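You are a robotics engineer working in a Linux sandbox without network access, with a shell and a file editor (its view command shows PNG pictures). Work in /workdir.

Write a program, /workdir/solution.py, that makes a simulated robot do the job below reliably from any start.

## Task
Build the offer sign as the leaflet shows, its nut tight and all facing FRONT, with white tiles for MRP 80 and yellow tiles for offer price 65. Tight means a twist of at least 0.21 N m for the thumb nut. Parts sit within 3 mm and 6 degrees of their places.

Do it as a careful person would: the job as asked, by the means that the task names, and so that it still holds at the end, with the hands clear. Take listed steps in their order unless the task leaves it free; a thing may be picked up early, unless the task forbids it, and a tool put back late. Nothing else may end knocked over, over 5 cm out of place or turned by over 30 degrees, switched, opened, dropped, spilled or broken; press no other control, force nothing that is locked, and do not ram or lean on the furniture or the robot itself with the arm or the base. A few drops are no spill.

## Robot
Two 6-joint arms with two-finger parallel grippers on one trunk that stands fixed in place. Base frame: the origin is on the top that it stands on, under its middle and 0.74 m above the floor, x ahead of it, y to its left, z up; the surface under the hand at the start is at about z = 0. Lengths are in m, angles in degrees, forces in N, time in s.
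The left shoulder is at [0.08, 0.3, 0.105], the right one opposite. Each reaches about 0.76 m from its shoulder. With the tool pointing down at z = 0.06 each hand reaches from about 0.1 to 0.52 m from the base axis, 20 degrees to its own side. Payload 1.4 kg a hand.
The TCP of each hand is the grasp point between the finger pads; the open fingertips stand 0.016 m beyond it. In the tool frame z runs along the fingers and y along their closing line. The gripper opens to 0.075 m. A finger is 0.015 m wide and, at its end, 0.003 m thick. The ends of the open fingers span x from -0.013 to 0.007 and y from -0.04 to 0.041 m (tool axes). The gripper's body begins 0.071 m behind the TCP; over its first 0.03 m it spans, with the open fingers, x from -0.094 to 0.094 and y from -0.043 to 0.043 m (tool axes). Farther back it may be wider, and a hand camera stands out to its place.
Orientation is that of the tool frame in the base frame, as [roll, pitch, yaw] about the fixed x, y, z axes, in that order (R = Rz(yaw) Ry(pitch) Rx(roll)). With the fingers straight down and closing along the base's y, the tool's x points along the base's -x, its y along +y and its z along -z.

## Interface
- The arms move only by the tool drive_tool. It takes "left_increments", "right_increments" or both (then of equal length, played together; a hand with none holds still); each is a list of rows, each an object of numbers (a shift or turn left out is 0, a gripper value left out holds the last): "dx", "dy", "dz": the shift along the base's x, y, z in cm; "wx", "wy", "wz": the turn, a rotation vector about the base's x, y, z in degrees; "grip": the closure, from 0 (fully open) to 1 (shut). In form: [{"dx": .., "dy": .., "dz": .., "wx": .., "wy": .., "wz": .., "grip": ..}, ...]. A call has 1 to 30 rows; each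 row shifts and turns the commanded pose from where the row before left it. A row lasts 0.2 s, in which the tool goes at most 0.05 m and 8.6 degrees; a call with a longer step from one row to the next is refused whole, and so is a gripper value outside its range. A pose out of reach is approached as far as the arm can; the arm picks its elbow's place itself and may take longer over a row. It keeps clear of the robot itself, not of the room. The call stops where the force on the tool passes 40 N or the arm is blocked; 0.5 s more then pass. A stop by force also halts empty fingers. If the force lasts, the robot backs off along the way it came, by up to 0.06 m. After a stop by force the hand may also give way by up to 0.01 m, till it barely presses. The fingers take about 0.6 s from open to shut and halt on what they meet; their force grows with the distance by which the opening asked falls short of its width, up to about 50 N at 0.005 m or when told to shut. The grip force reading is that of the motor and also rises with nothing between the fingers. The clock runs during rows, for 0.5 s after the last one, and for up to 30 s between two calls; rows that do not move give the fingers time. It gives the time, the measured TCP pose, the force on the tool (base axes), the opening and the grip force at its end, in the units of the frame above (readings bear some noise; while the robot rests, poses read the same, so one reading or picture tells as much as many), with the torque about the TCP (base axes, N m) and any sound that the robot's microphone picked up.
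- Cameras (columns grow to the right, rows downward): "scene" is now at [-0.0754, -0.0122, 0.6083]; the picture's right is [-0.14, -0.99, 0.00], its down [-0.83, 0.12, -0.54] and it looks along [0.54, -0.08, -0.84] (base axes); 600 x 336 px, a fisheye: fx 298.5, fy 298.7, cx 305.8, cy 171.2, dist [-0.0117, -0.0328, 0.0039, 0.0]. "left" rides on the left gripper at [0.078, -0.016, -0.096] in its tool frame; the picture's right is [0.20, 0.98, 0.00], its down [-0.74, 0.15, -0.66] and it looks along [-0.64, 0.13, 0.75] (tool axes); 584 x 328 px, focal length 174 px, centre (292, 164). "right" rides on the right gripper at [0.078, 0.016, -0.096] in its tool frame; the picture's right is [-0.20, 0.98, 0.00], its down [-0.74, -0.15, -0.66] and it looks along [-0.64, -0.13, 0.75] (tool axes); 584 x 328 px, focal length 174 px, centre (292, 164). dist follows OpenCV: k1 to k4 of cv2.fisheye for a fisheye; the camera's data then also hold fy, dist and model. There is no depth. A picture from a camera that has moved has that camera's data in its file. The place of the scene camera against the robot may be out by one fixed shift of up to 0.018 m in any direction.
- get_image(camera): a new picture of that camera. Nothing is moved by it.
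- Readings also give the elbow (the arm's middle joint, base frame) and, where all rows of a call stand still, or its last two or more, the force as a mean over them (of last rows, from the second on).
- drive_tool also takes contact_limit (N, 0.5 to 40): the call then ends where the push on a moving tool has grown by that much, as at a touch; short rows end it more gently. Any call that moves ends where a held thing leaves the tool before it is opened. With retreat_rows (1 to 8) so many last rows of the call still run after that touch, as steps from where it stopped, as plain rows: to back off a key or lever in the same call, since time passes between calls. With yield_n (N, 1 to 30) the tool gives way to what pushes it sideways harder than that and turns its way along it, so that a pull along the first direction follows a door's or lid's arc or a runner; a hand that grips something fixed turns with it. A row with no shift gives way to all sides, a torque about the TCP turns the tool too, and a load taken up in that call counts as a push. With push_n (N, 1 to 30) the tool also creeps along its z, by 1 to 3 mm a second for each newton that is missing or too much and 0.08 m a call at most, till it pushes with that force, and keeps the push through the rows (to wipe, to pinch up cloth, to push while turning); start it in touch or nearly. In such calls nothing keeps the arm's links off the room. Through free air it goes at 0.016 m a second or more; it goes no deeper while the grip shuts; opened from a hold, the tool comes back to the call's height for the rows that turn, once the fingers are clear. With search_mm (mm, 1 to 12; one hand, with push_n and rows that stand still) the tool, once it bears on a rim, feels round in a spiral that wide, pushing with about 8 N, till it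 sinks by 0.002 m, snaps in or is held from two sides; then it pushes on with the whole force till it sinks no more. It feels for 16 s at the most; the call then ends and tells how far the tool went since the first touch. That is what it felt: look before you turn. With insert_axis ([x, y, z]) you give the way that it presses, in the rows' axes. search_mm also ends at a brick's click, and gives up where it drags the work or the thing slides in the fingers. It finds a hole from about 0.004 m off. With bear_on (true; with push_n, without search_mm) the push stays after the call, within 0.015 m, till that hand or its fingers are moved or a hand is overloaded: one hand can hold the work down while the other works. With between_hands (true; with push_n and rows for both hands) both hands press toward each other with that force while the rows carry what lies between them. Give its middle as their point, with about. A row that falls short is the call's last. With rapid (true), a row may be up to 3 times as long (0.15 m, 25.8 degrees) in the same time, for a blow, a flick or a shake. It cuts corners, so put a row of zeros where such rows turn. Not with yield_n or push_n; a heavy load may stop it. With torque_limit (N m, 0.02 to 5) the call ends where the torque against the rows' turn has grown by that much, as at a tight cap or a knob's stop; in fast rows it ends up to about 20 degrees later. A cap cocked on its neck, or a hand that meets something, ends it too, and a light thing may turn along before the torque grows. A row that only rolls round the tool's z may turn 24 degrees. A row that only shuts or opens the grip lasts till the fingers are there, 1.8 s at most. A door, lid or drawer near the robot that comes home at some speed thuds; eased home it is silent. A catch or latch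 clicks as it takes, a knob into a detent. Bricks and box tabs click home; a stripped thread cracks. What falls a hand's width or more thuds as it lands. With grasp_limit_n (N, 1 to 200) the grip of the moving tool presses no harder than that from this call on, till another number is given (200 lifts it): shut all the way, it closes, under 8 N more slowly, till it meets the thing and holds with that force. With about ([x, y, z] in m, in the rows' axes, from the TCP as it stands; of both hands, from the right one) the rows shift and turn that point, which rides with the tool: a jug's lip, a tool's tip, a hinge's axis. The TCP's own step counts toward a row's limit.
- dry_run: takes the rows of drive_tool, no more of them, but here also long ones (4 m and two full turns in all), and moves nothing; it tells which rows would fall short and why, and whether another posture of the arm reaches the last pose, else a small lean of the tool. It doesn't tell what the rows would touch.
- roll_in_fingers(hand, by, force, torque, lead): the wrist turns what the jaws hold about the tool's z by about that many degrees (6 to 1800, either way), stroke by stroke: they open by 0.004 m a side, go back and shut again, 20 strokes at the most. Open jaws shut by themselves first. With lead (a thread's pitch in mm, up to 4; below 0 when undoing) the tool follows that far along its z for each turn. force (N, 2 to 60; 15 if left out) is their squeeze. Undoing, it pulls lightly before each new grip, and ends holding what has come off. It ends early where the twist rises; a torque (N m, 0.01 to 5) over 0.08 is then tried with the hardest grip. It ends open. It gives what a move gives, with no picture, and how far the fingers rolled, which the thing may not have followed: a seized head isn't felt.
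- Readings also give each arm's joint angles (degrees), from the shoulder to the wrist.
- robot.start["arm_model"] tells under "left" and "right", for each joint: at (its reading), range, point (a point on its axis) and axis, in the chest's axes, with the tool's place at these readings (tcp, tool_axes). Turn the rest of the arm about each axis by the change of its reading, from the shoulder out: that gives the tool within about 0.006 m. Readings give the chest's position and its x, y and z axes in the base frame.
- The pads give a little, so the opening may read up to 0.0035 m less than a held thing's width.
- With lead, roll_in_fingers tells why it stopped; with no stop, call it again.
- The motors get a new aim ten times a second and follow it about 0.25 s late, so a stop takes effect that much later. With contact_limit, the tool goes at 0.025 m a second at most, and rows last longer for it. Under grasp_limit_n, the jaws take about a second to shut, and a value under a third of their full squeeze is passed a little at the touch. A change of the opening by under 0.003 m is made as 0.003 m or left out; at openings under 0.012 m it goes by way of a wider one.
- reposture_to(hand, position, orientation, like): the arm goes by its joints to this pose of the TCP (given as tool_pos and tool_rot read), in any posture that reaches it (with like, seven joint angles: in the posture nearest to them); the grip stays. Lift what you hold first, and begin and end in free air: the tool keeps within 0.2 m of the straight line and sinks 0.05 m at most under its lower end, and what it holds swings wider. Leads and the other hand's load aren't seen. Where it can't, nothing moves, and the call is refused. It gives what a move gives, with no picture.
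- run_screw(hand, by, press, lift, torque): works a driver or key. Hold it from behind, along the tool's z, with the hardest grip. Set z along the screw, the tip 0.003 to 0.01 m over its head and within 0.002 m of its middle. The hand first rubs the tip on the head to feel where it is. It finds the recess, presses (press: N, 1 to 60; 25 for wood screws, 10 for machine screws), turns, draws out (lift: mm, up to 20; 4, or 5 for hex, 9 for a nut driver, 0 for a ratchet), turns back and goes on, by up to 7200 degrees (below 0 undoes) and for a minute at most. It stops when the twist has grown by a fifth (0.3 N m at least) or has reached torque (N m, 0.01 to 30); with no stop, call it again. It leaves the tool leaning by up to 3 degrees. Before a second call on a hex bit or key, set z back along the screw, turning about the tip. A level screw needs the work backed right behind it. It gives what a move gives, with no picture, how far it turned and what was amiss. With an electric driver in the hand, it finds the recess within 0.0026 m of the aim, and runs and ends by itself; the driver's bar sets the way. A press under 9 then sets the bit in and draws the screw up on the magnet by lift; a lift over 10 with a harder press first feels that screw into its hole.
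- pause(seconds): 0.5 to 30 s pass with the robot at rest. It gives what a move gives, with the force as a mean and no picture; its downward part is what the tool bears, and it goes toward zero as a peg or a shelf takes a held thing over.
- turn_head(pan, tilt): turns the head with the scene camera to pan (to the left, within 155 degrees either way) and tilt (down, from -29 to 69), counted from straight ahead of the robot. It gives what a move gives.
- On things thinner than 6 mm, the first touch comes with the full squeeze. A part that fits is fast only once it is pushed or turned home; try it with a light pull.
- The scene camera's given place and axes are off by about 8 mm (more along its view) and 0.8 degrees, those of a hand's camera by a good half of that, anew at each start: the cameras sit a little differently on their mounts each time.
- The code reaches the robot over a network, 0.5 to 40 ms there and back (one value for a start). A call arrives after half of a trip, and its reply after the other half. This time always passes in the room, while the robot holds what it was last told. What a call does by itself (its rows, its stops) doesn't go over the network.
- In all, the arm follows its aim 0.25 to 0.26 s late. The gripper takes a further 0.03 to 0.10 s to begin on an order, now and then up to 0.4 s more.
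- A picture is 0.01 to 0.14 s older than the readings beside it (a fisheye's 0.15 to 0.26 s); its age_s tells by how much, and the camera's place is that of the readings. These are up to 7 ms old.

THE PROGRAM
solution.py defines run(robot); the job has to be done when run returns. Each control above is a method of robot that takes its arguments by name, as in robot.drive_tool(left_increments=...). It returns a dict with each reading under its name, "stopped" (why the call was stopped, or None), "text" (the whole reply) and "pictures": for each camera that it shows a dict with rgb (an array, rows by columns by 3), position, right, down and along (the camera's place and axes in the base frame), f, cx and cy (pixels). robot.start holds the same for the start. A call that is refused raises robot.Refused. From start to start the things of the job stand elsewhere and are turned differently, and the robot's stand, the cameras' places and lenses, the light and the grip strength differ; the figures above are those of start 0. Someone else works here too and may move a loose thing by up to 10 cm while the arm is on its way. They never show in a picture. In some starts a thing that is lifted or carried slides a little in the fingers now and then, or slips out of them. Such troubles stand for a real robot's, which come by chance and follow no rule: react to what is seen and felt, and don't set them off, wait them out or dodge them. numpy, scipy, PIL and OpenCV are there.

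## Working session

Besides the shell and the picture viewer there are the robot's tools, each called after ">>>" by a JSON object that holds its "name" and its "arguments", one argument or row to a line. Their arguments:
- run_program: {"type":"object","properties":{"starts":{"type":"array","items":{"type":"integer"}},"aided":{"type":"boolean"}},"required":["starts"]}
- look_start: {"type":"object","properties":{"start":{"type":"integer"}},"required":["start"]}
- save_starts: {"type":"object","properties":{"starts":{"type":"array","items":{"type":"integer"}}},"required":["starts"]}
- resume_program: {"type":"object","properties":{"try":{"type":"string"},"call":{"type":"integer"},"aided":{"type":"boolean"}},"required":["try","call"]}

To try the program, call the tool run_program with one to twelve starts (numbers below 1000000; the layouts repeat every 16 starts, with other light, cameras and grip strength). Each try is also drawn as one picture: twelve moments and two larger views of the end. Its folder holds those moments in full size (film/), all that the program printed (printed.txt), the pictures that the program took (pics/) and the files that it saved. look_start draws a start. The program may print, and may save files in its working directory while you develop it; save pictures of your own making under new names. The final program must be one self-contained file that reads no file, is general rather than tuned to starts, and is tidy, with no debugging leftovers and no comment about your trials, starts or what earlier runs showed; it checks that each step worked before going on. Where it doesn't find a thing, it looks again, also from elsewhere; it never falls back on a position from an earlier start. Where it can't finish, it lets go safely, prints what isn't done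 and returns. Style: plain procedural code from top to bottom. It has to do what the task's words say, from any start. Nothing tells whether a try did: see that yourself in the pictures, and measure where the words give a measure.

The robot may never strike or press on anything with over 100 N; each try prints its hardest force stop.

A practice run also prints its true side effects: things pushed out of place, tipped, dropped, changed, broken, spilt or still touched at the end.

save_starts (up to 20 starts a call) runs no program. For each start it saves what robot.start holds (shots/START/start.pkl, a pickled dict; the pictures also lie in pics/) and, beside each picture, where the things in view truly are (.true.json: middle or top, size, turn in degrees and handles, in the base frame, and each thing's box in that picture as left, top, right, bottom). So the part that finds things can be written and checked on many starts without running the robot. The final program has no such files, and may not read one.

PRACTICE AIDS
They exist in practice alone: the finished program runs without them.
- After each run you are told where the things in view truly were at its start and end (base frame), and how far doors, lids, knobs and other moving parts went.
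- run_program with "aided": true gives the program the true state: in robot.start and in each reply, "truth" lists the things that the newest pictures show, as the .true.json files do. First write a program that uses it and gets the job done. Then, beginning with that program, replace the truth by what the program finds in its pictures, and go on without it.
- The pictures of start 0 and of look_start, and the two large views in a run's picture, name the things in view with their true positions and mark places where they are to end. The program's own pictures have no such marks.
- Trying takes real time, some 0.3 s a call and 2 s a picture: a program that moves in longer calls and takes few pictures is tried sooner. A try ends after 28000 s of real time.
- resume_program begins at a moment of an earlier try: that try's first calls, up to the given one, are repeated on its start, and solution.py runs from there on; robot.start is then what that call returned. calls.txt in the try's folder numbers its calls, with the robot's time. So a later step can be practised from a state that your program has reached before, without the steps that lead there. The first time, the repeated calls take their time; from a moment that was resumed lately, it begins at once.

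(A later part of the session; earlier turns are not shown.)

View /workdir/v/a.png

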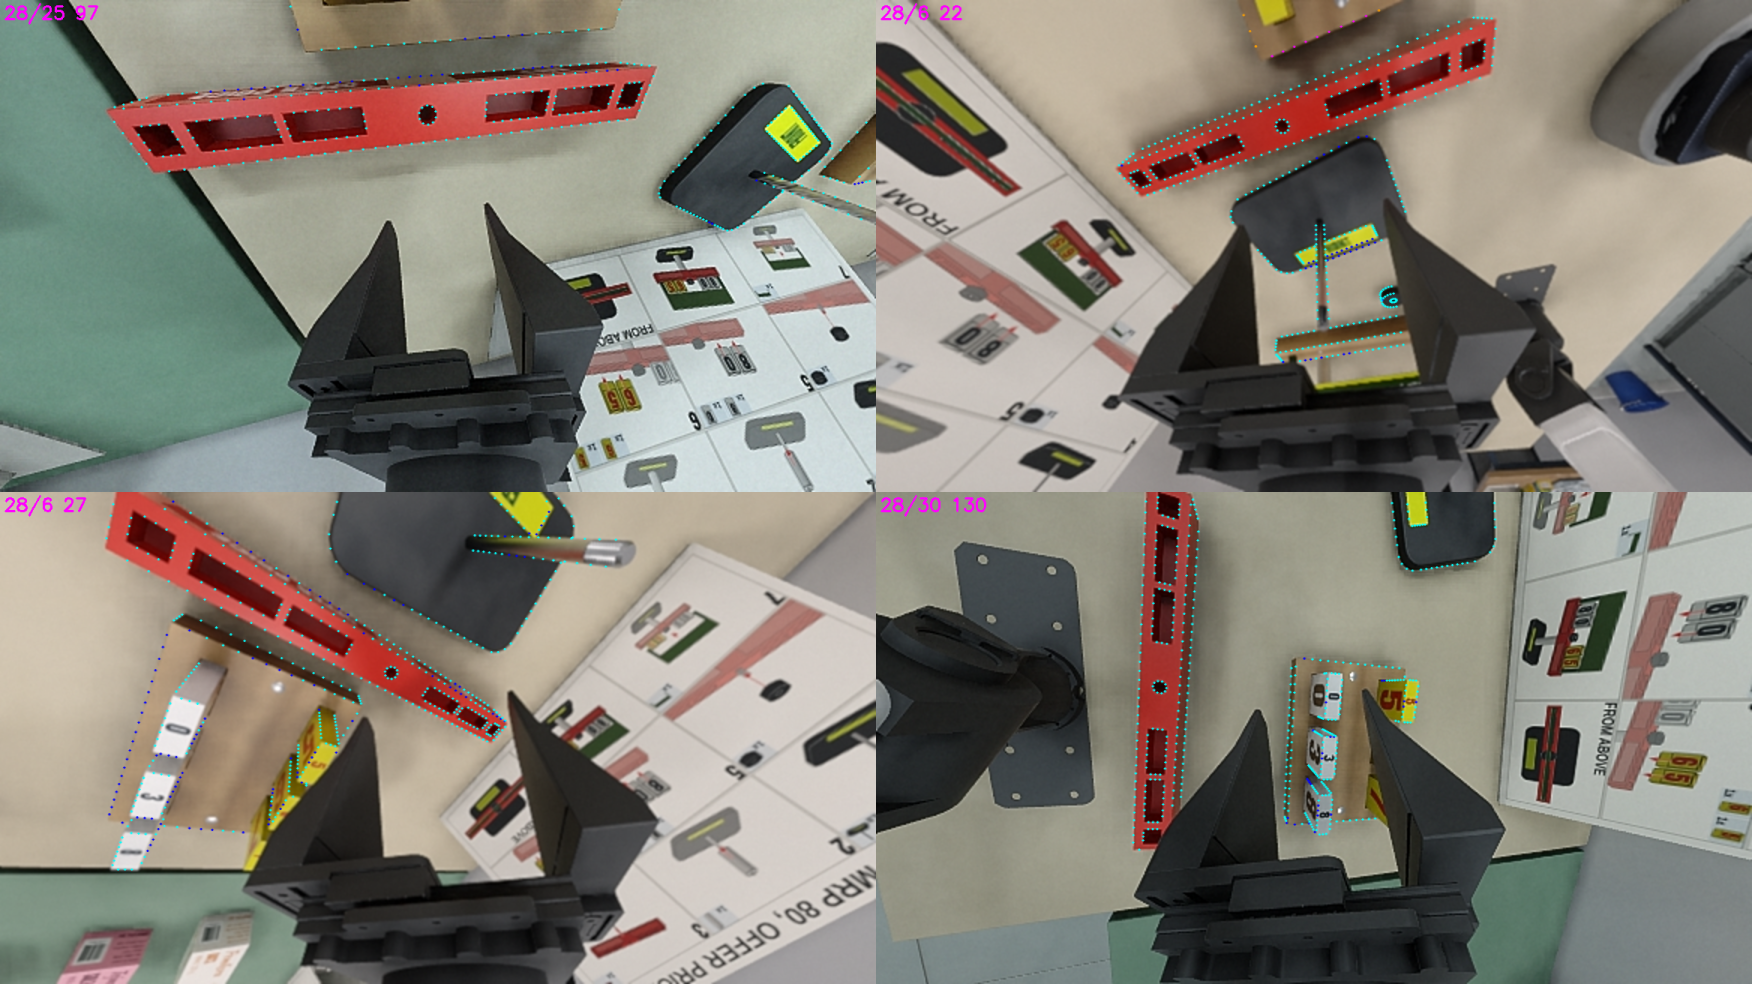

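```bash
cd /workdir; wc -l src/*; cat src/k_seek.py
```

```text
    86 src/a_math.py
   101 src/b_arm.py
   155 src/c_parts.py
    39 src/d_hand.py
   127 src/e_pic.py
   170 src/f_filter.py
   154 src/g_fit.py
   134 src/h_find.py
   120 src/i_move.py
   195 src/j_plan.py
   166 src/k_seek.py
   213 src/l_hold.py
   304 src/m_site.py
   372 src/n_build.py
  2336 total
from j_plan import *
# ---------------------------------------------------------------- keeping track of the table

OVERVIEWS = np.array([[-50, -10, 97, 83, 0, 0], [-20, -8, 93, 82, 15, 35]]) * DEG  # postures of the left arm


def differs(a, b, distance, angle):
    return np.linalg.norm((a - b)[:3, 3]) > distance or abs(wrap(yaw_of(a) - yaw_of(b))) > angle


def catch_up(s, pic, name):
    """Seeks a loose part near its last place, and enters it anew if it has been moved; tells whether it has."""
    fit = find(s, pic, name, pose_of(s, name))
    if fit is None or likeness(pic, name, fit) < 0.6:
        return False
    move = inverse(pose_of(s, name)) @ pose_of(s, pic.camera) @ fit.view
    turned = {"foot": np.abs(yaw_of(move)), "rail": np.abs(wrap(2 * yaw_of(move))) / 2}.get(name, 0)
    if np.linalg.norm(move[:2, 3]) < 0.007 and turned < 3 * DEG:
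        return False
    enter_found(s, pic, name, fit)
    note("moved", name, move)
    return True


def in_doubt(name, fit):
    return fit is not None and (fit.share < (0.5 if name in ROUND else 0.7) or name == "rail" and fit.lengthwise < 0.4)


def look(s, camera):
    """Takes a picture into the estimate; gives it, with the fits of the parts and the names of those that have moved."""
    pic = prepare(s, camera, s.robot.get_image(camera=camera)["pictures"][camera])
    if camera in HANDS and s.arms[camera].width > 0.03 and not held_by(s, camera):
        fit_fingers(s, pic, camera)
    pic.fits = fit_picture(s, pic, [name for name in PARTS if camera in HANDS or name not in TILES + ["header"]])
    pic.doubtful = [name for name in LOOSE if parent_of(s, name) == "table" and in_doubt(name, pic.fits[name])]
    pic.moved = [name for name in pic.doubtful if camera == "scene" and catch_up(s, pic, name)]
    pic.fits.update(fit_picture(s, pic, pic.moved))
    note(s, pic)
    return pic


def find_missing(s, pic):
    for name in ("rack", "stand") + LOOSE:
        fit = None if name in s.things else find(s, pic, name, s.last_seen.get(name))
        if fit is not None:
            enter_found(s, pic, name, fit)
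            note("found", name, round(likeness(pic, name, fit), 2), s)


def check_table(s):
    """Looks over the whole table with both arms out of the way."""
    park(s, *HANDS)
    pic = look(s, "scene")
    find_missing(s, pic)
    map_clutter(s, pic)


def inspect(s, spots, weigh, keep_clear=()):
    """Looks at the spots with the hand that sees them best; gives the picture."""
    park(s, *HANDS)
    hand = go_to_view(s, HANDS, spots, weigh, keep_clear)
    if hand is None:
        raise Setback("no hand gets a view")
    return look(s, hand)


def locate(s, *names):
    """Makes sure that the parts' places are known; what the head doesn't see, the hands search for."""
    check_table(s)
    patches = [np.array([x, y, 0]) for x in (0.13, 0.3, 0.45) for y in (0, -0.18, 0.18, -0.38, 0.38)]
    unknown = [("unknown", np.eye(4), [box(0.3, 1, 1.4, 0, 0.11)])]
    for name in names:
        near = s.last_seen.get(name, shift(0.2, 0, 0))[:3, 3]
        for patch in sorted(patches, key=lambda patch: np.linalg.norm(patch - near)):
            if name not in s.things:
                find_missing(s, inspect(s, patch + np.c_[rectangle(0, 0, 0.14, 0.14), np.zeros(4)], from_above, unknown))
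        if name not in s.things:
            raise Setback(f"the {name} is nowhere to be seen")


def from_above(sight):
    return -sight[:, 2]


def from_aside(sight):
    return np.hypot(sight[:, 0], sight[:, 1])


def rouse(s):
    """Lifts the arms out of the head's view and finds the parts from there."""
    for hand in HANDS:
        follow_freely(s, hand, [np.array([0, 5, 70, 65, 0, 0]) * DEG, PARKED[hand]])
    s.robot.turn_head(pan=0, tilt=60)
    picture = s.robot.get_image(camera="scene")["pictures"]["scene"]
    enter(s, "scene camera", "table", given_eye(picture), spread_of(10, 10, 14, 0.8, 0.8, 0.8))
    pic = prepare(s, "scene", picture)
    find_missing(s, pic)
    fit_picture(s, pic, ("rack", "stand") + LOOSE)
    map_clutter(s, pic)


def survey(s):
    """Gets to know each arm's errors from a few looks of its own, and makes sure of all parts."""
    for hand in HANDS:
        park(s, OTHER[hand])
        for posture in OVERVIEWS:
            path = route(s, hand, posture * np.array([SIDE[hand], 1, 1, 1, SIDE[hand], SIDE[hand]]))
            if path is not None:
                follow_freely(s, hand, path)
                find_missing(s, look(s, hand))
    locate(s, "rack", "stand", *LOOSE)


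# ---------------------------------------------------------------- reading the print

# The tiles' digits as 12 rows of 8 dots, a byte a row.
GLYPHS = {digit: np.unpackbits(np.frombuffer(bytes.fromhex(dots), np.uint8)) for digit, dots in (
    ("0", "3c7e666666666666667e7e3c"), ("3", "3c7e66660e1c0e06667e7e3c"), ("5", "7e7e60607e7e0606667e7e3c"),
    ("6", "3c7e6660607e7e66667e7e3c"), ("7", "7e7e0e0e0c1c183838383870"), ("8", "3c7e66667e3c7e66667e7e3c"))}


def face_points(x, y, z):
    return np.stack(np.meshgrid(x, y, z), -1).transpose(2, 0, 1, 3).reshape(-1, 3)


def colours_at(s, pic, name, points):
    """Colours of points on a part, and which of them show."""
    points = apply(relative(s, name, pic.camera)[0], points)
    return sample(pic.rgb, project(pic, points[None]))[0], unhidden(pic, all_bodies(s), name, pose_of(s, pic.camera), points)


def read_tiles(s, wanted):
    """Reads the digits in the rack; gives the names of the tiles with the wanted colours and digits."""
    dots, tiles = face_points((np.arange(8) - 3.5) * 0.00275, -0.006, 0.0565 - np.arange(12) * 0.003), {}
    for _ in range(3):
        unread, inward = [name for name in TILES if name not in tiles.values()], pose_of(s, "rack")[:3, 1]
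        spots = np.vstack([apply(pose_of(s, name), dots[[0, 7, -8, -1]]) for name in unread or TILES])
        pic = inspect(s, spots, lambda sight: np.maximum(sight @ inward, 0))
        for name in unread:
            colours, shows = colours_at(s, pic, name, dots)
            if shows.mean() > 0.75:
                match, digit = max((-np.corrcoef(colours[shows, 1], glyph[shows])[0, 1], digit) for digit, glyph in GLYPHS.items())
                note("read", name, digit, match)
                if match > 0.7:
                    tiles[s.things[name].kind, digit] = name
        if all(tile in tiles for tile in wanted):
            return [tiles[tile] for tile in wanted]
    raise Setback("the digits can't be read")


def check_rail_front(s):
    """Looks at a long side of the rail: only its front bears white lettering."""
    across = pose_of(s, "rail")[:3, 1]
    spots = apply(pose_of(s, "rail"), face_points(np.linspace(-0.11, 0.11, 6), (-0.014, 0.014), 0.03))
    pic = inspect(s, spots, lambda sight: np.abs(sight @ across))
    side, pale = np.sign(inverse(relative(s, "rail", pic.camera)[0])[1, 3]), []
    for x in (np.r_[-0.086:-0.06:0.002, 0.036:0.11:0.002], np.r_[-0.125:-0.095:0.004, -0.05:0.025:0.004]):
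        colours, shows = colours_at(s, pic, "rail", face_points(-side * x, side * 0.014, np.r_[0.011:0.024:0.002]))
        pale.append((colours[shows, 1] > 0.55 * colours[shows, 0]).mean() if shows.mean() > 0.3 else np.nan)
    lettering, plain = pale
    note("rail front", side, lettering, plain)
    if not (fits_well(pic.fits["rail"]) and plain < 0.08 and (lettering < 0.05 or lettering > 0.2)):
        raise Setback("the rail's lettering can't be made out")
    if (lettering > 0.2) != (side < 0):
        turn_round(s, "rail")
    s.rail_checked = True
```

```bash
cd /workdir; cat src/j_plan.py
```

```text
from i_move import *
# ---------------------------------------------------------------- room to move

AMPLE = 0.04  # a clearance beyond this counts for nothing more
ARM_BERTH = 0.025  # extra room that one arm leaves the other
PARKED = {hand: np.array([30 * SIDE[hand], -10, 80, 65, 0, 0]) * DEG for hand in HANDS}


def skin(solids, spacing):
    """Points spread over the surfaces of the solids."""
    points = []
    for body in solids:
        for a, b, c in body.corners[ConvexHull(body.corners).simplices]:
            count = int(3 * max(np.linalg.norm(b - a), np.linalg.norm(c - a), np.linalg.norm(c - b)) / spacing) + 1
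            u, v = np.tril_indices(count + 1)
            points.append(a + np.outer(count - u, b - a) / count + np.outer(v, c - a) / count)
    corners = [body.corners for body in solids]
    points, kept = np.vstack(corners + points), []
    while len(points):
        kept.append(points[0])
        points = points[np.linalg.norm(points - points[0], axis=1) > 0.75 * spacing]
    return np.array(kept)


FINGER_SKIN = np.vstack([FINGER_TIP, skin(FINGERS[1].solids, 0.012)])
HAND_SKINS = {hand: skin([BODY] + CAMERA_SOLIDS[hand], 0.016) for hand in HANDS}
LINK_SKINS = [skin(solids, spacing) for solids, spacing in zip(LINK_SOLIDS, (0.05, 0.045, 0.028, 0.03))]
LINK_SKINS[0] = LINK_SKINS[0][LINK_SKINS[0][:, 2] > 0.05]  # the shoulder itself can't give way
PART_SKINS = {kind: skin(part.solids, 0.014) for kind, part in MODELS.items()}


def clearance(s, bodies, points, floor=0.01):
    """Distance of each point from the bodies, the clutter and the table top, which counts as lying `floor` lower."""
    flat = points.reshape(-1, 3)
    room = np.minimum(flat[:, 2] + floor, AMPLE)
    if s.clutter is not None:
        cells = (flat - np.r_[GRID[0, 0], 0]) / (2 * CELL)
        room = np.minimum(room, ndimage.map_coordinates(s.clutter, cells.T, order=1, mode="nearest"))
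    x, y, z = np.ascontiguousarray(flat.T)
    for name, pose, solids in bodies:
        corners, berth = apply(pose, np.vstack([body.corners for body in solids])), ARM_BERTH * name.startswith(HANDS)
        low, high = corners.min(0) - AMPLE - berth, corners.max(0) + AMPLE + berth
        near = np.flatnonzero((z < high[2]) & (z > low[2]) & (y < high[1]) & (y > low[1]) & (x < high[0]) & (x > low[0]))
        if len(near):
            room[near] = np.minimum(room[near], -depth_in(solids, apply(inverse(pose), flat[near])) - berth)
    return room.reshape(points.shape[:-1])


def obstacles(s, hands, without=()):
    """All bodies but these hands' own, what they hold, and the parts named."""
    skipped = list(without) + [name for hand in hands for name in riders_of(s, hand)]
    return [body for body in all_bodies(s) if not body[0].startswith(tuple(hands)) and body[0] not in skipped]


def arm_room(s, hand, q, width, bodies, load=None):
    """Least clearance of the arm at each row of motor angles; the fingertips and a load may go close by things."""
    arm = s.arms[hand]
    poses = base_error(hand, arm.errors) @ np.array(links(hand, np.nan_to_num(q + joint_errors(hand, arm, q))))
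    finger = FINGER_SKIN + [0, width / 2, 0]
    points = np.vstack([finger, finger * [1, -1, 1], HAND_SKINS[hand]])
    grip = apply(poses[4], points)
    room = (clearance(s, bodies, grip) + 0.008 * ramp(points[:, 2], -0.015, 0.005)).min(-1)
    limbs = np.concatenate([apply(pose, link) for pose, link in zip(poses, LINK_SKINS)], -2)
    room = np.minimum(room, clearance(s, [body for body in bodies if body[0] not in ("base", "unknown")], limbs).min(-1))
    if load is not None:
        load = apply(poses[4], load)
        room = np.minimum(room, clearance(s, bodies, load, 0).min(-1))
        grip = np.concatenate([grip, load], -2)
    own = -depth_in(LINK_SOLIDS[0], apply(inverse(poses[0]), grip)).max(-1) + 0.005
    outward = apply(turn(2, -np.nan_to_num(q[..., 0])) @ inverse(BASE[hand]) @ poses[3], np.zeros(3))[..., 0]
    return np.where((joint_room(q) < -0.2 * DEG) | (outward < 0.05), -1, np.minimum(room, own))


def load_of(s, hand):
    """Points on all that the hand carries, in the tool's frame, or None."""
    points = [apply(relative(s, name, hand)[0], PART_SKINS[s.things[name].kind]) for name in riders_of(s, hand)]
    return np.vstack(points) if points else None


def within_reach(s, hand, poses, pivot=np.zeros(3)):
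    """Motor angles for tool poses; where the wrist can't bend far enough, the tool leans about the pivot instead."""
    q = motor_angles(s, hand, poses)
    for _ in range(4):
        excess = np.nan_to_num(np.maximum(q[..., 3] - JOINT_HIGH[3] + 0.1 * DEG, 0))
        centre = shift(*np.moveaxis(apply(poses, pivot), -1, 0)) @ turn(2, np.nan_to_num(q[..., 0]))
        poses = centre @ turn(1, -0.7 * excess) @ inverse(centre) @ poses
        q = motor_angles(s, hand, poses)
    return q


def leg_is_clear(s, hand, a, b, trip):
    """Whether the straight way between two sets of angles is clear; near the trip's ends less room will do."""
    q = np.linspace(a, b, int(np.abs(b - a).max() / (2.5 * DEG)) + 2)
    needed = np.min([0.7 * room + 0.03 * trip.berth * np.abs(q - end).max(1) / DEG for end, room in trip.ends], 0)
    needed = np.minimum(needed, trip.berth)
    return all((arm_room(s, hand, q[k::3], s.arms[hand].width, trip.bodies, trip.load) > needed[k::3]).all()
               for k in range(min(3, len(q))))


def waypoints(s, hand, start, goal, trip):
    """Clear postures to pass through: first those straight above the ends, then random ones along the way."""
    above = within_reach(s, hand, raised(true_pose(s, hand, start), np.array([0.04, 0.09])))
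    above = np.vstack([above, within_reach(s, hand, raised(true_pose(s, hand, goal), np.array([0.04, 0.09])))])
    mix, size = s.random.uniform(-0.1, 1.1, (400, 1)).clip(0, 1), s.random.uniform(0.1, 1.5, (400, 1))
    vias = start + mix * (goal - start) + size * s.random.normal([0, -25, -25, 0, 0, 0], [8, 8, 12, 14, 8, 15], (400, 6)) * DEG
    vias = np.clip(vias, JOINT_LOW + 2 * DEG, JOINT_HIGH - 2 * DEG)
    vias = vias[np.argsort(np.linalg.norm(vias - start, axis=1) + np.linalg.norm(vias - goal, axis=1))]
    vias = vias[arm_room(s, hand, vias, s.arms[hand].width, trip.bodies, trip.load) > trip.berth + 0.002]
    return list(above[joint_room(above) > -0.2 * DEG]) + list(vias[::max(1, len(vias) // 50)])


def route(s, hand, goal):
    """Motor angles that lead to the goal clear of everything, by way of up to two postures; None if there are none."""
    start, trip = s.arms[hand].q, SimpleNamespace(bodies=obstacles(s, [hand]), load=load_of(s, hand))
    rooms = arm_room(s, hand, np.array([start, goal]), s.arms[hand].width, trip.bodies, trip.load)
    trip.ends = list(zip((start, goal), np.minimum(rooms, rooms / 0.7) - 0.001))
    for trip.berth in (0.02, 0.014, 0.011, 0.009, 0.007) if rooms[1] >= 0 else ():
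        if leg_is_clear(s, hand, start, goal, trip):
            return [goal]
        outs, ins = [], []
        for via in waypoints(s, hand, start, goal, trip):
            leaves, arrives = (leg_is_clear(s, hand, end, via, trip) for end in (start, goal))
            if leaves and arrives:
                return [via, via, goal]
            pairs = [(via, other) for other in ins[:2] + ins[2:][-2:]] * leaves
            pairs += [(other, via) for other in outs[:2] + outs[2:][-2:]] * arrives
            for first, second in pairs:
                if leg_is_clear(s, hand, first, second, trip):
                    return [first, first, second, second, goal]
            outs, ins = outs + [via] * leaves, ins + [via] * arrives
    return None


def travel(s, hand, goal, **options):
    path = None if np.isnan(goal).any() else route(s, hand, goal)
    if path is None:
        raise Setback(f"the {hand} arm finds no clear way")
    follow_freely(s, hand, path, **options)


def line_to(s, hand, goal, pivot=np.zeros(3), **options):
    """Takes the tool along a straight line to the goal."""
    start = pose_of(s, hand)
    twist = to_twist(inverse(start) @ goal)
    count = int(max(np.linalg.norm(twist[:3]) / 0.008, np.linalg.norm(twist[3:]) / (4 * DEG))) + 1
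    poses = np.array([start @ from_twist(twist * k / count) for k in range(1, count + 1)])
    follow(s, hand, within_reach(s, hand, poses, pivot), **options)


def park(s, *hands):
    for hand in hands:
        if np.abs(s.arms[hand].q - PARKED[hand]).max() > 4 * DEG:
            travel(s, hand, PARKED[hand])


def viewpoints(s, hand, spots, weigh, keep_clear=()):
    """Worth and motor angles of postures in which the hand's camera sees the spots; `weigh` rates the lines of sight."""
    def angles(low, high):
        return s.random.uniform(low, high, 8000) * DEG

    arm, mount, middle = s.arms[hand], s.things[hand + " camera"].pose, spots.mean(0)
    azimuth = np.arctan2(*(middle - BASE[hand][:3, 3])[1::-1])
    eyes = (turn(2, azimuth + angles(-30, 30)) @ turn(1, angles(-75, 25)) @ turn(0, angles(-40, 40))
            @ turn(2, angles(-110, 110)) @ DOWN @ mount)
    sight = (eyes @ turn(0, angles(-5, 28)) @ turn(1, angles(-35, 35)))[:, :3, 2]
    distance = s.random.uniform(0.11, 0.4, len(eyes))
    eyes[:, :3, 3] = middle - distance[:, None] * sight
    q, seen = motor_angles(s, hand, eyes @ inverse(mount)), apply(inverse(eyes), spots)
    worth = weigh(sight) * (joint_room(q) > 4 * DEG) * (np.abs(q[:, 4]) < 42 * DEG) / (distance + 0.08)
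    q, eyes, seen, worth = (values[worth > 0] for values in (q, eyes, seen, worth))
    shows = (np.abs(seen[..., 0]) < 1.4 * seen[..., 2]) & (np.abs(seen[..., 1]) < 0.85 * seen[..., 2])
    for pose, solids in [(np.eye(4), [BODY])] + [(finger_offset(s, hand, side), FINGERS[side].solids) for side in FINGERS]:
        shows &= ~hides(solids, (inverse(pose) @ mount)[:3, 3], apply(inverse(pose) @ mount, seen), 3 * MM)
    bodies, views = obstacles(s, [hand]), []
    for _, pose, solids in bodies:
        if depth_in(solids, apply(inverse(pose), middle)) > -0.25:
            shows &= ~hides(solids, (inverse(pose) @ eyes)[:, None, :3, 3], apply(inverse(pose), spots), -1 * MM)
    worth *= shows.mean(1) ** 2 / (1 + 0.06 * np.linalg.norm(q - arm.q, axis=1))
    ranked = np.argsort(-worth)[:(worth > 0).sum()]
    while len(ranked) and len(views) < 6:
        batch, ranked = ranked[:100], ranked[100:]
        clear = batch[arm_room(s, hand, q[batch], arm.width, bodies + list(keep_clear)) > 0.028]
        views += [(worth[k], hand, q[k]) for k in clear]
    return views


def go_to_view(s, hands, spots, weigh, keep_clear=()):
    """Brings the camera of one of the hands to where it sees the spots best; gives that hand, or None."""
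    views = [view for hand in hands for view in viewpoints(s, hand, spots, weigh, keep_clear)]
    for _, hand, goal in sorted(views, key=lambda view: -view[0])[:5]:
        path = route(s, hand, goal)
        if path is not None:
            follow_freely(s, hand, path)
            return hand
    return None
```

```bash
cd /workdir; cat src/l_hold.py; cat src/i_move.py
```

```text
from k_seek import *
# ---------------------------------------------------------------- taking hold of parts
# A hold is the tool's pose in the part's frame. The pads lie on upright faces, and the tool may lean along them.
# Holds in one row of a table differ only by a spin that leaves a round part as it is.

RIMS = {"table": 0.0, "foot": ROD_TOP, "rail": RAIL_HEIGHT, "rack": RACK_TOP, "stand": STAND_TOP}


def hold_table(kind, width, opening, spots, most_lean, turns, spins=1):
    """The holds of a kind of part, but for those in which the hand would touch the part or what it stands on."""
    solids, finger = MODELS[kind].solids, FINGER_SKIN + [0, opening / 2, 0]
    top, holds, dislikes, hovers = max(body.corners[:, 2].max() for body in solids), [], [], []
    for x, z in spots:
        for lean in np.arange(-most_lean, most_lean + 1, 7) * DEG:
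            hold = shift(x, 0, z) @ turn(1, lean) @ DOWN
            points = apply(hold, np.vstack([finger, HAND_SKINS["left"]]))
            if depth_in(solids, points).max() < -0.006 and points[:, 2].min() > 0.001:
                for yaw in np.arange(turns) / turns * 2 * np.pi:
                    holds.append(turn(2, yaw + np.arange(spins) / spins * 2 * np.pi) @ hold)
                    dislikes.append(0.5 * abs(lean) + 3 * abs(x))
                    hovers.append(max(top + 0.028 - z, 0.04) + 0.02)
    return SimpleNamespace(width=width, opening=opening, holds=np.array(holds), dislike=np.array(dislikes),
                           hover=np.array(hovers))


HOLDS = {
    "foot": hold_table("foot", 0.008, 0.04, [(0, 0.082)], 28, 24),
    "column": hold_table("column", 0.026, 0.052, [(0, 0.045), (0, 0.058)], 35, 1, 16),
    "rail": hold_table("rail", 0.028, 0.052, [(0, 0.0225)], 35, 2),
    "nut": hold_table("nut", 0.031, 0.055, [(0, 0.0195)], 21, 1, 16),
    "white": hold_table("white", 0.012, 0.034, [(0, 0.044), (0, 0.053)], 42, 2),
    "header": hold_table("header", 0.008, 0.04, [(x, z) for x in (0, -0.05) for z in (0.095, 0.108, 0.12)], 42, 2),
}
HOLDS["yellow"] = HOLDS["white"]
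DRAG_HOLDS = {"foot": HOLDS["foot"], "rail": hold_table("rail", 0.028, 0.052, [(-0.06, 0.0225), (0.06, 0.0225)], 35, 2)}


def station(s, parent, place):
    """A place for a part on a parent: its pose, and how far it has to go straight up from there to be free."""
    return SimpleNamespace(pose=pose_of(s, parent) @ place, draw=max(RIMS[parent] - place[2, 3], 0) + 0.004)


def station_of(s, name):
    return station(s, s.things[name].parent, s.things[name].pose)


def joint_margin(q):
    """1 is plenty of room in all joints, 0 none."""
    return np.minimum(joint_room(q) / (6 * DEG) + 0.1, 1)


def clear_margin(s, hand, name, end, kind, at, bodies):
    """The hand's clearance as it comes down open, shuts and lifts; 1 is plenty, 0 none."""
    tools, hovers = end.pose @ kind.holds[at], kind.hover[at[0]]
    heights = np.array([0 * hovers, 0.3 * hovers, 0.6 * hovers, hovers])
    q = within_reach(s, hand, raised(tools, heights))
    coming = arm_room(s, hand, q, kind.opening, bodies + [(name, end.pose, s.things[name].model.solids)])
    q = within_reach(s, hand, raised(tools, np.array([[0], [0.5], [1]]) * (end.draw + 0.012)))
    return (np.minimum(coming.min(0) - 0.002, arm_room(s, hand, q, kind.width, bodies).min(0)) - 0.001) / 0.007


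def best_carry(s, name, start, goal, least=0.0):
    """The hand and the holds at both ends that leave most margin; None if none leaves `least`."""
    kind, ends, best = HOLDS[s.things[name].kind], (start, goal), None
    bodies = obstacles(s, HANDS, [name] + riders_of(s, name))
    for hand in HANDS:
        q = np.array([[motor_angles(s, hand, raised(end.pose @ kind.holds, height)) for height in (0, end.draw)] for end in ends])
        margins, unchecked = joint_margin(q).min(1), np.ones(q[:, 0].shape[:-1], bool)
        dislike = kind.dislike[:, None] + np.nan_to_num(np.abs(q[:, 0, ..., 4:]) @ [0.15, 0.06])
        dislike += sum(np.linalg.norm((end.pose - BASE[hand])[:2, 3]) for end in ends)
        while True:
            worth = np.where(margins > least, margins - dislike, -np.inf)
            rows = np.argsort(-worth.max(-1).min(0))[:5]
            spins = np.argsort(-worth[:, rows], axis=-1)[..., :3]
            row, (first, last), top = rows[0], spins[:, 0, 0], worth[:, rows[0]].max(-1).min()
            if top <= (best.worth if best else -np.inf):
                break
            if not unchecked[[0, 1], row, [first, last]].any():
                best = SimpleNamespace(worth=top, margin=margins[[0, 1], row, [first, last]].min(), hand=hand,
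                                       kind=kind, hold=kind.holds[row, first], last_hold=kind.holds[row, last],
                                       hover=kind.hover[row])
                break
            for k, end in enumerate(ends):
                at = np.repeat(rows, spins.shape[-1]), spins[k].ravel()
                room = clear_margin(s, hand, name, end, kind, at, bodies)
                margins[k][at], unchecked[k][at] = np.minimum(margins[k][at], room), False
    return best


def look_before_grasp(s, hand, name, first):
    """Makes sure that the part is still there. One in a holder stays put, so from close by it need not show."""
    loose = parent_of(s, name) == "table"
    for _ in range(2):
        pic = look(s, hand)
        if pic.doubtful and look(s, "scene").moved:
            raise Setback("something has been moved")
        fit = pic.fits[name]
        if fit is None or fits_well(fit) or not loose and (fit.share > 0.25 or not first):
            return
    if loose and not riders_of(s, name):
        forget(s, name)
    raise Setback(f"the {name} doesn't show where it was")


def approach(s, name, hand, hold, hover, opening):
    """Brings the open fingers round a part."""
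    def tool(height):
        return raised(pose_of(s, name) @ hold, height)

    park(s, OTHER[hand])
    travel(s, hand, within_reach(s, hand, tool(hover)), opening=opening)
    for k, height in enumerate((0.014, 0.002)):
        look_before_grasp(s, hand, name, k == 0)
        line_to(s, hand, tool(height), pace=0.6, rest=2)
    if settle(s, hand, tool(0), np.eye(4), spread_of(1.2, 0.9, 1, 1.5, 2, 1.5)) > 3:
        raise Setback(f"the fingers don't get round the {name}")


def grasp(s, name, hand, force=200):
    kind = HOLDS[s.things[name].kind]
    set_opening(s, hand, 0, grasp_limit_n=force)
    if abs(s.arms[hand].width + 0.001 - kind.width) > 0.003:
        note("missed", hand, s)
        set_opening(s, hand, kind.opening)
        loosen(s, name, spread_of(4, 4, 1, 2, 2, 5))
        raise Setback(f"the fingers didn't close on the {name}")


def allow_for_slide(s, name, distance, angle):
    """A held part may have slid along the pads by so many millimetres and degrees."""
    loosen(s, name, spread_of(distance, 0.1 * distance, distance, 0.1 * angle, angle, 0.1 * angle), inverse(s.things[name].pose))


def pick(s, name, carry):
    """Takes a part and lifts it free. The pads centre it between them and lay its faces along them."""
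    hand, start = carry.hand, station_of(s, name)
    s.origin = s.things[name].parent, s.things[name].pose
    note("PICK", name, hand, carry.margin, carry.hold @ DOWN)
    approach(s, name, hand, carry.hold, carry.hover, carry.kind.opening)
    grasp(s, name, hand)
    offset = to_twist(inverse(pose_of(s, hand)) @ pose_of(s, name) @ carry.hold) * [1, 0, 1, 0, 1, 0]
    enter(s, name, hand, from_twist(offset) @ inverse(carry.last_hold), np.zeros(6), s.things[name].kind)
    loosen(s, name, spread_of(1.5, 0.3, 1.5, 0.4, 1.5, 0.4), carry.last_hold)
    line_to(s, hand, raised(pose_of(s, hand), start.draw + 0.02), pace=0.4, rest=2)
    note("lifted", hand, s)


def move_part(s, name, pose, **options):
    """Takes a held part along a straight line to the pose."""
    thing = s.things[name]
    line_to(s, thing.parent, pose @ inverse(thing.pose), thing.pose[:3, 3], **options)


def carry_to(s, name, pose):
    thing = s.things[name]
    travel(s, thing.parent, within_reach(s, thing.parent, pose @ inverse(thing.pose), thing.pose[:3, 3]), pace=0.7)


def let_go(s, name, parent, place, spread):
    """Opens the hand, enters the part at its place and draws the hand up from it."""
    thing = s.things[name]
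    hand, top = thing.parent, max(body.corners[:, 2].max() for body in thing.model.solids)
    relax(s, hand)
    set_opening(s, hand, HOLDS[thing.kind].opening)
    enter(s, name, parent, place, spread, thing.kind)
    tool = pose_of(s, hand)
    line_to(s, hand, raised(tool, max(pose_of(s, name)[2, 3] + top + 0.035 - tool[2, 3], 0.04)), pace=0.6, rest=2)


def set_down(s, name, spot):
    """Stands a held part on the table."""
    hand = parent_of(s, name)
    carry_to(s, name, raised(spot, 0.025))
    allow_for_slide(s, name, 2, 3)
    look(s, hand)
    move_part(s, name, raised(spot, -0.003), pace=0.25, rest=3)
    let_go(s, name, "table", on_table(pose_of(s, name)), spread_of(3, 3, 0.1, 0.05, 0.05, 2 * (name not in ROUND)))
    look(s, hand)
    note("set down", name, s)


def free_spots(s, name, keep_clear=()):
    """Poses on the table, in random order, with room all round the part."""
    x, y, yaw = s.random.uniform([0.1, -0.42, -np.pi], [0.52, 0.42, np.pi], (1500, 3)).T
    poses = shift(x, y, 0) @ turn(2, yaw)
    bodies = obstacles(s, HANDS, [name]) + list(keep_clear)
    room = clearance(s, bodies, apply(poses, PART_SKINS[s.things[name].kind][::2]), floor=1).min(-1)
    return poses[room > min(0.035, 0.7 * room.max())]


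def needs_detour(s, name, goal):
    """Whether a part would get to its goal much more easily from another spot on the table."""
    direct = best_carry(s, name, station_of(s, name), goal)
    least = direct.margin + 0.35 if direct else 0
    return least < 0.85 and best_carry(s, name, goal, goal, least) is not None


def set_aside(s, name, later, goal, keep_clear=()):
    """Moves a part to a free spot from which it can be carried to its goal, as things will stand `later`."""
    start, spots, best = station_of(s, name), free_spots(s, name, keep_clear), None
    way = sum(np.linalg.norm((spots - end.pose)[:, :2, 3], axis=1) for end in (start, goal))
    for spot in spots[np.argsort(way)][:80]:
        between, least = station(s, "table", spot), best[0] if best else 0.1
        second = best_carry(later, name, between, goal, least)
        first = second and best_carry(s, name, start, between, least)
        if first:
            best = min(first.margin, second.margin), first, spot
            if best[0] > 0.8:
                break
    if best is None:
        raise Setback(f"there is no spot to set the {name} aside")
    pick(s, name, best[1])
    set_down(s, name, best[2])
from h_find import *
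# ---------------------------------------------------------------- driving the arms
# The joints stick till the command leads them by STICTION, so each command is given that lead.

ROW_SHIFT, ROW_TURN = 0.04, 7.5 * DEG


def take_reading(s, reading):
    s.reading = reading
    for hand, arm in s.arms.items():
        q = backward(hand, read_pose(reading, hand))
        if np.abs(q - arm.q).max() > 0.08 * DEG:
            allow_for_move(s, hand, np.abs(q - arm.q).max())
            arm.slack = np.clip(arm.slack + (q - arm.q) / (0.2 * DEG), -1, 1)
        arm.q, arm.width = q, reading[hand + "_width"]


def rows_through(hand, aims, pace=1.0):
    """Rows for drive_tool that lead through the joint angles, each within a row's limits."""
    rows = []
    for a, b in zip(aims, aims[1:]):
        poses = forward(hand, np.linspace(a, b, 9))
        far = np.linalg.norm(np.diff(poses[:, :3, 3], axis=0), axis=1).max() / ROW_SHIFT
        turned = Rotation.from_matrix(poses[1:, :3, :3] @ inverse(poses[:-1, :3, :3])).magnitude().max() / ROW_TURN
        poses = forward(hand, np.linspace(a, b, int(8 * max(far, turned, np.abs(b - a).max() / 8 / ROW_TURN) / pace) + 2))
        shifts = 100 * np.diff(poses[:, :3, 3], axis=0)
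        turns = Rotation.from_matrix(poses[1:, :3, :3] @ inverse(poses[:-1, :3, :3])).as_rotvec(degrees=True)
        rows += [dict(zip(("dx", "dy", "dz", "wx", "wy", "wz"), row)) for row in np.c_[shifts, turns].tolist()]
    return rows


def drive(s, hand, aims, pace=1.0, rest=1, opening=None, retries=2, **options):
    """Commands the joint angles one after the other. Where the wrist meets its end, it goes on from there."""
    arm, load = s.arms[hand], held_by(s, hand)
    aims = np.array([arm.aim] + [np.clip(aim, JOINT_LOW - 0.5 * DEG, JOINT_HIGH + 0.5 * DEG) for aim in aims])
    rows = rows_through(hand, aims, pace) + [{} for _ in range(rest)]
    if opening is not None:
        rows[0]["grip"] = float(1 - opening / OPEN)
    for first in range(0, len(rows), 30):
        take_reading(s, s.robot.drive_tool(**{hand + "_increments": rows[first:first + 30]}, **options))
        trouble = s.reading["stopped"] or ("out of reach" in s.reading["text"] and "out of reach")
        if trouble:
            arm.aim = arm.q + arm.sticks.mean(0)
        if load and arm.width < 0.003:
            forget(s, load)
            raise Setback(f"the {load} slipped out")
        if "joint 4 at its end" in s.reading["text"] and arm.q[3] > 0 and retries and not s.reading["stopped"]:
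            arm.aim[3] = JOINT_HIGH[3] + 1.5 * DEG
            gaps = np.linalg.norm(aims - arm.q, axis=1)
            leg = np.argmin(gaps[:-1] + gaps[1:] - np.linalg.norm(np.diff(aims, axis=0), axis=1))
            return drive(s, hand, aims[leg + 1:], pace, rest, opening, retries - 1, **options)
        if trouble:
            raise Setback(f"the {hand} arm stopped: {trouble}")
    arm.aim = aims[-1]


def set_opening(s, hand, opening, **options):
    take_reading(s, s.robot.drive_tool(**{hand + "_increments": [{"grip": float(1 - opening / OPEN)}]}, **options))


def relax(s, hand):
    """Takes the command back to where the arm is, so that it no longer presses on anything."""
    arm = s.arms[hand]
    drive(s, hand, [arm.q + arm.sticks.mean(0)], pace=0.3)


def with_lead(arm, path):
    """Commands that bring the sticking joints along the path."""
    if np.isnan(path).any():
        raise Setback("a pose is out of reach")
    aims, at, lead = [], arm.q, arm.aim - arm.q
    for q in path:
        moves = np.abs(q - at) > 0.1 * DEG
        lead = np.where(moves, np.where(q > at, arm.sticks[1], arm.sticks[0]), lead)
        at = np.where(moves, q, at)
        aims.append(at + lead)
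    return aims


JOINT_SETS = np.array(list(np.ndindex(*[2] * 6)), bool)[1:]


def settle(s, hand, goal, point, tolerance, tries=10):
    """Brings a frame that rides on the tool to the goal, within a tolerance for each of its six freedoms.

    No joint can be set finer than about a tenth of a degree, so each try moves as few of them as it can.
    """
    arm, extra = s.arms[hand], np.zeros(6)
    for attempt in range(tries + 1):
        error = to_twist(inverse(pose_of(s, hand) @ point) @ goal) / tolerance
        if np.abs(error).max() < 1 or attempt == tries:
            return np.abs(error).max()
        slope = adjoint(inverse(point)) @ joint_twists(hand, arm.q) / tolerance[:, None]
        options = []
        for joints in JOINT_SETS:
            part, step = slope[:, joints], np.zeros(6)
            step[joints] = np.linalg.solve(part.T @ part + np.eye(joints.sum()) / (4 * DEG) ** 2, part.T @ error)
            step = np.clip(arm.q + step, JOINT_LOW, JOINT_HIGH + 0.3 * DEG) - arm.q
            scatter = (slope ** 2) @ (joints * (0.12 * DEG) ** 2)
            options.append((((error - slope @ step) ** 2 + scatter).sum() + 0.02 * joints.sum(), step))
        step = min(options, key=lambda option: option[0])[1]
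        before, way = arm.q, (step > 0).astype(int)
        lead = np.where(step != 0, arm.sticks[way, range(6)] + extra * (extra * step > 0), arm.sticks.mean(0))
        drive(s, hand, [arm.q + step + lead], rest=2)
        moved = (arm.q - before) * np.sign(step) > 0.13 * DEG
        surprise = moved * np.clip(arm.aim - arm.q - arm.sticks[way, range(6)], -0.6 * DEG, 0.6 * DEG)
        arm.sticks += surprise * np.where(np.arange(2)[:, None] == way, 0.55, 0.15)
        extra = np.where(moved, 0, extra * (extra * step > 0) + 0.12 * DEG * np.sign(step))


def follow(s, hand, path, **options):
    drive(s, hand, with_lead(s.arms[hand], path), **options)


def follow_freely(s, hand, path, **options):
    """A move through free air; where the joints come to rest also tells how far they sag."""
    arm = s.arms[hand]
    last = path[-1] - ([arm.q] + list(path))[-2]
    follow(s, hand, path, rest=2, **options)
    arm.sticks += 0.5 * (np.abs(last) > DEG) * np.clip(arm.aim - arm.q - arm.sticks[1 * (last > 0), range(6)], -DEG, DEG)
```

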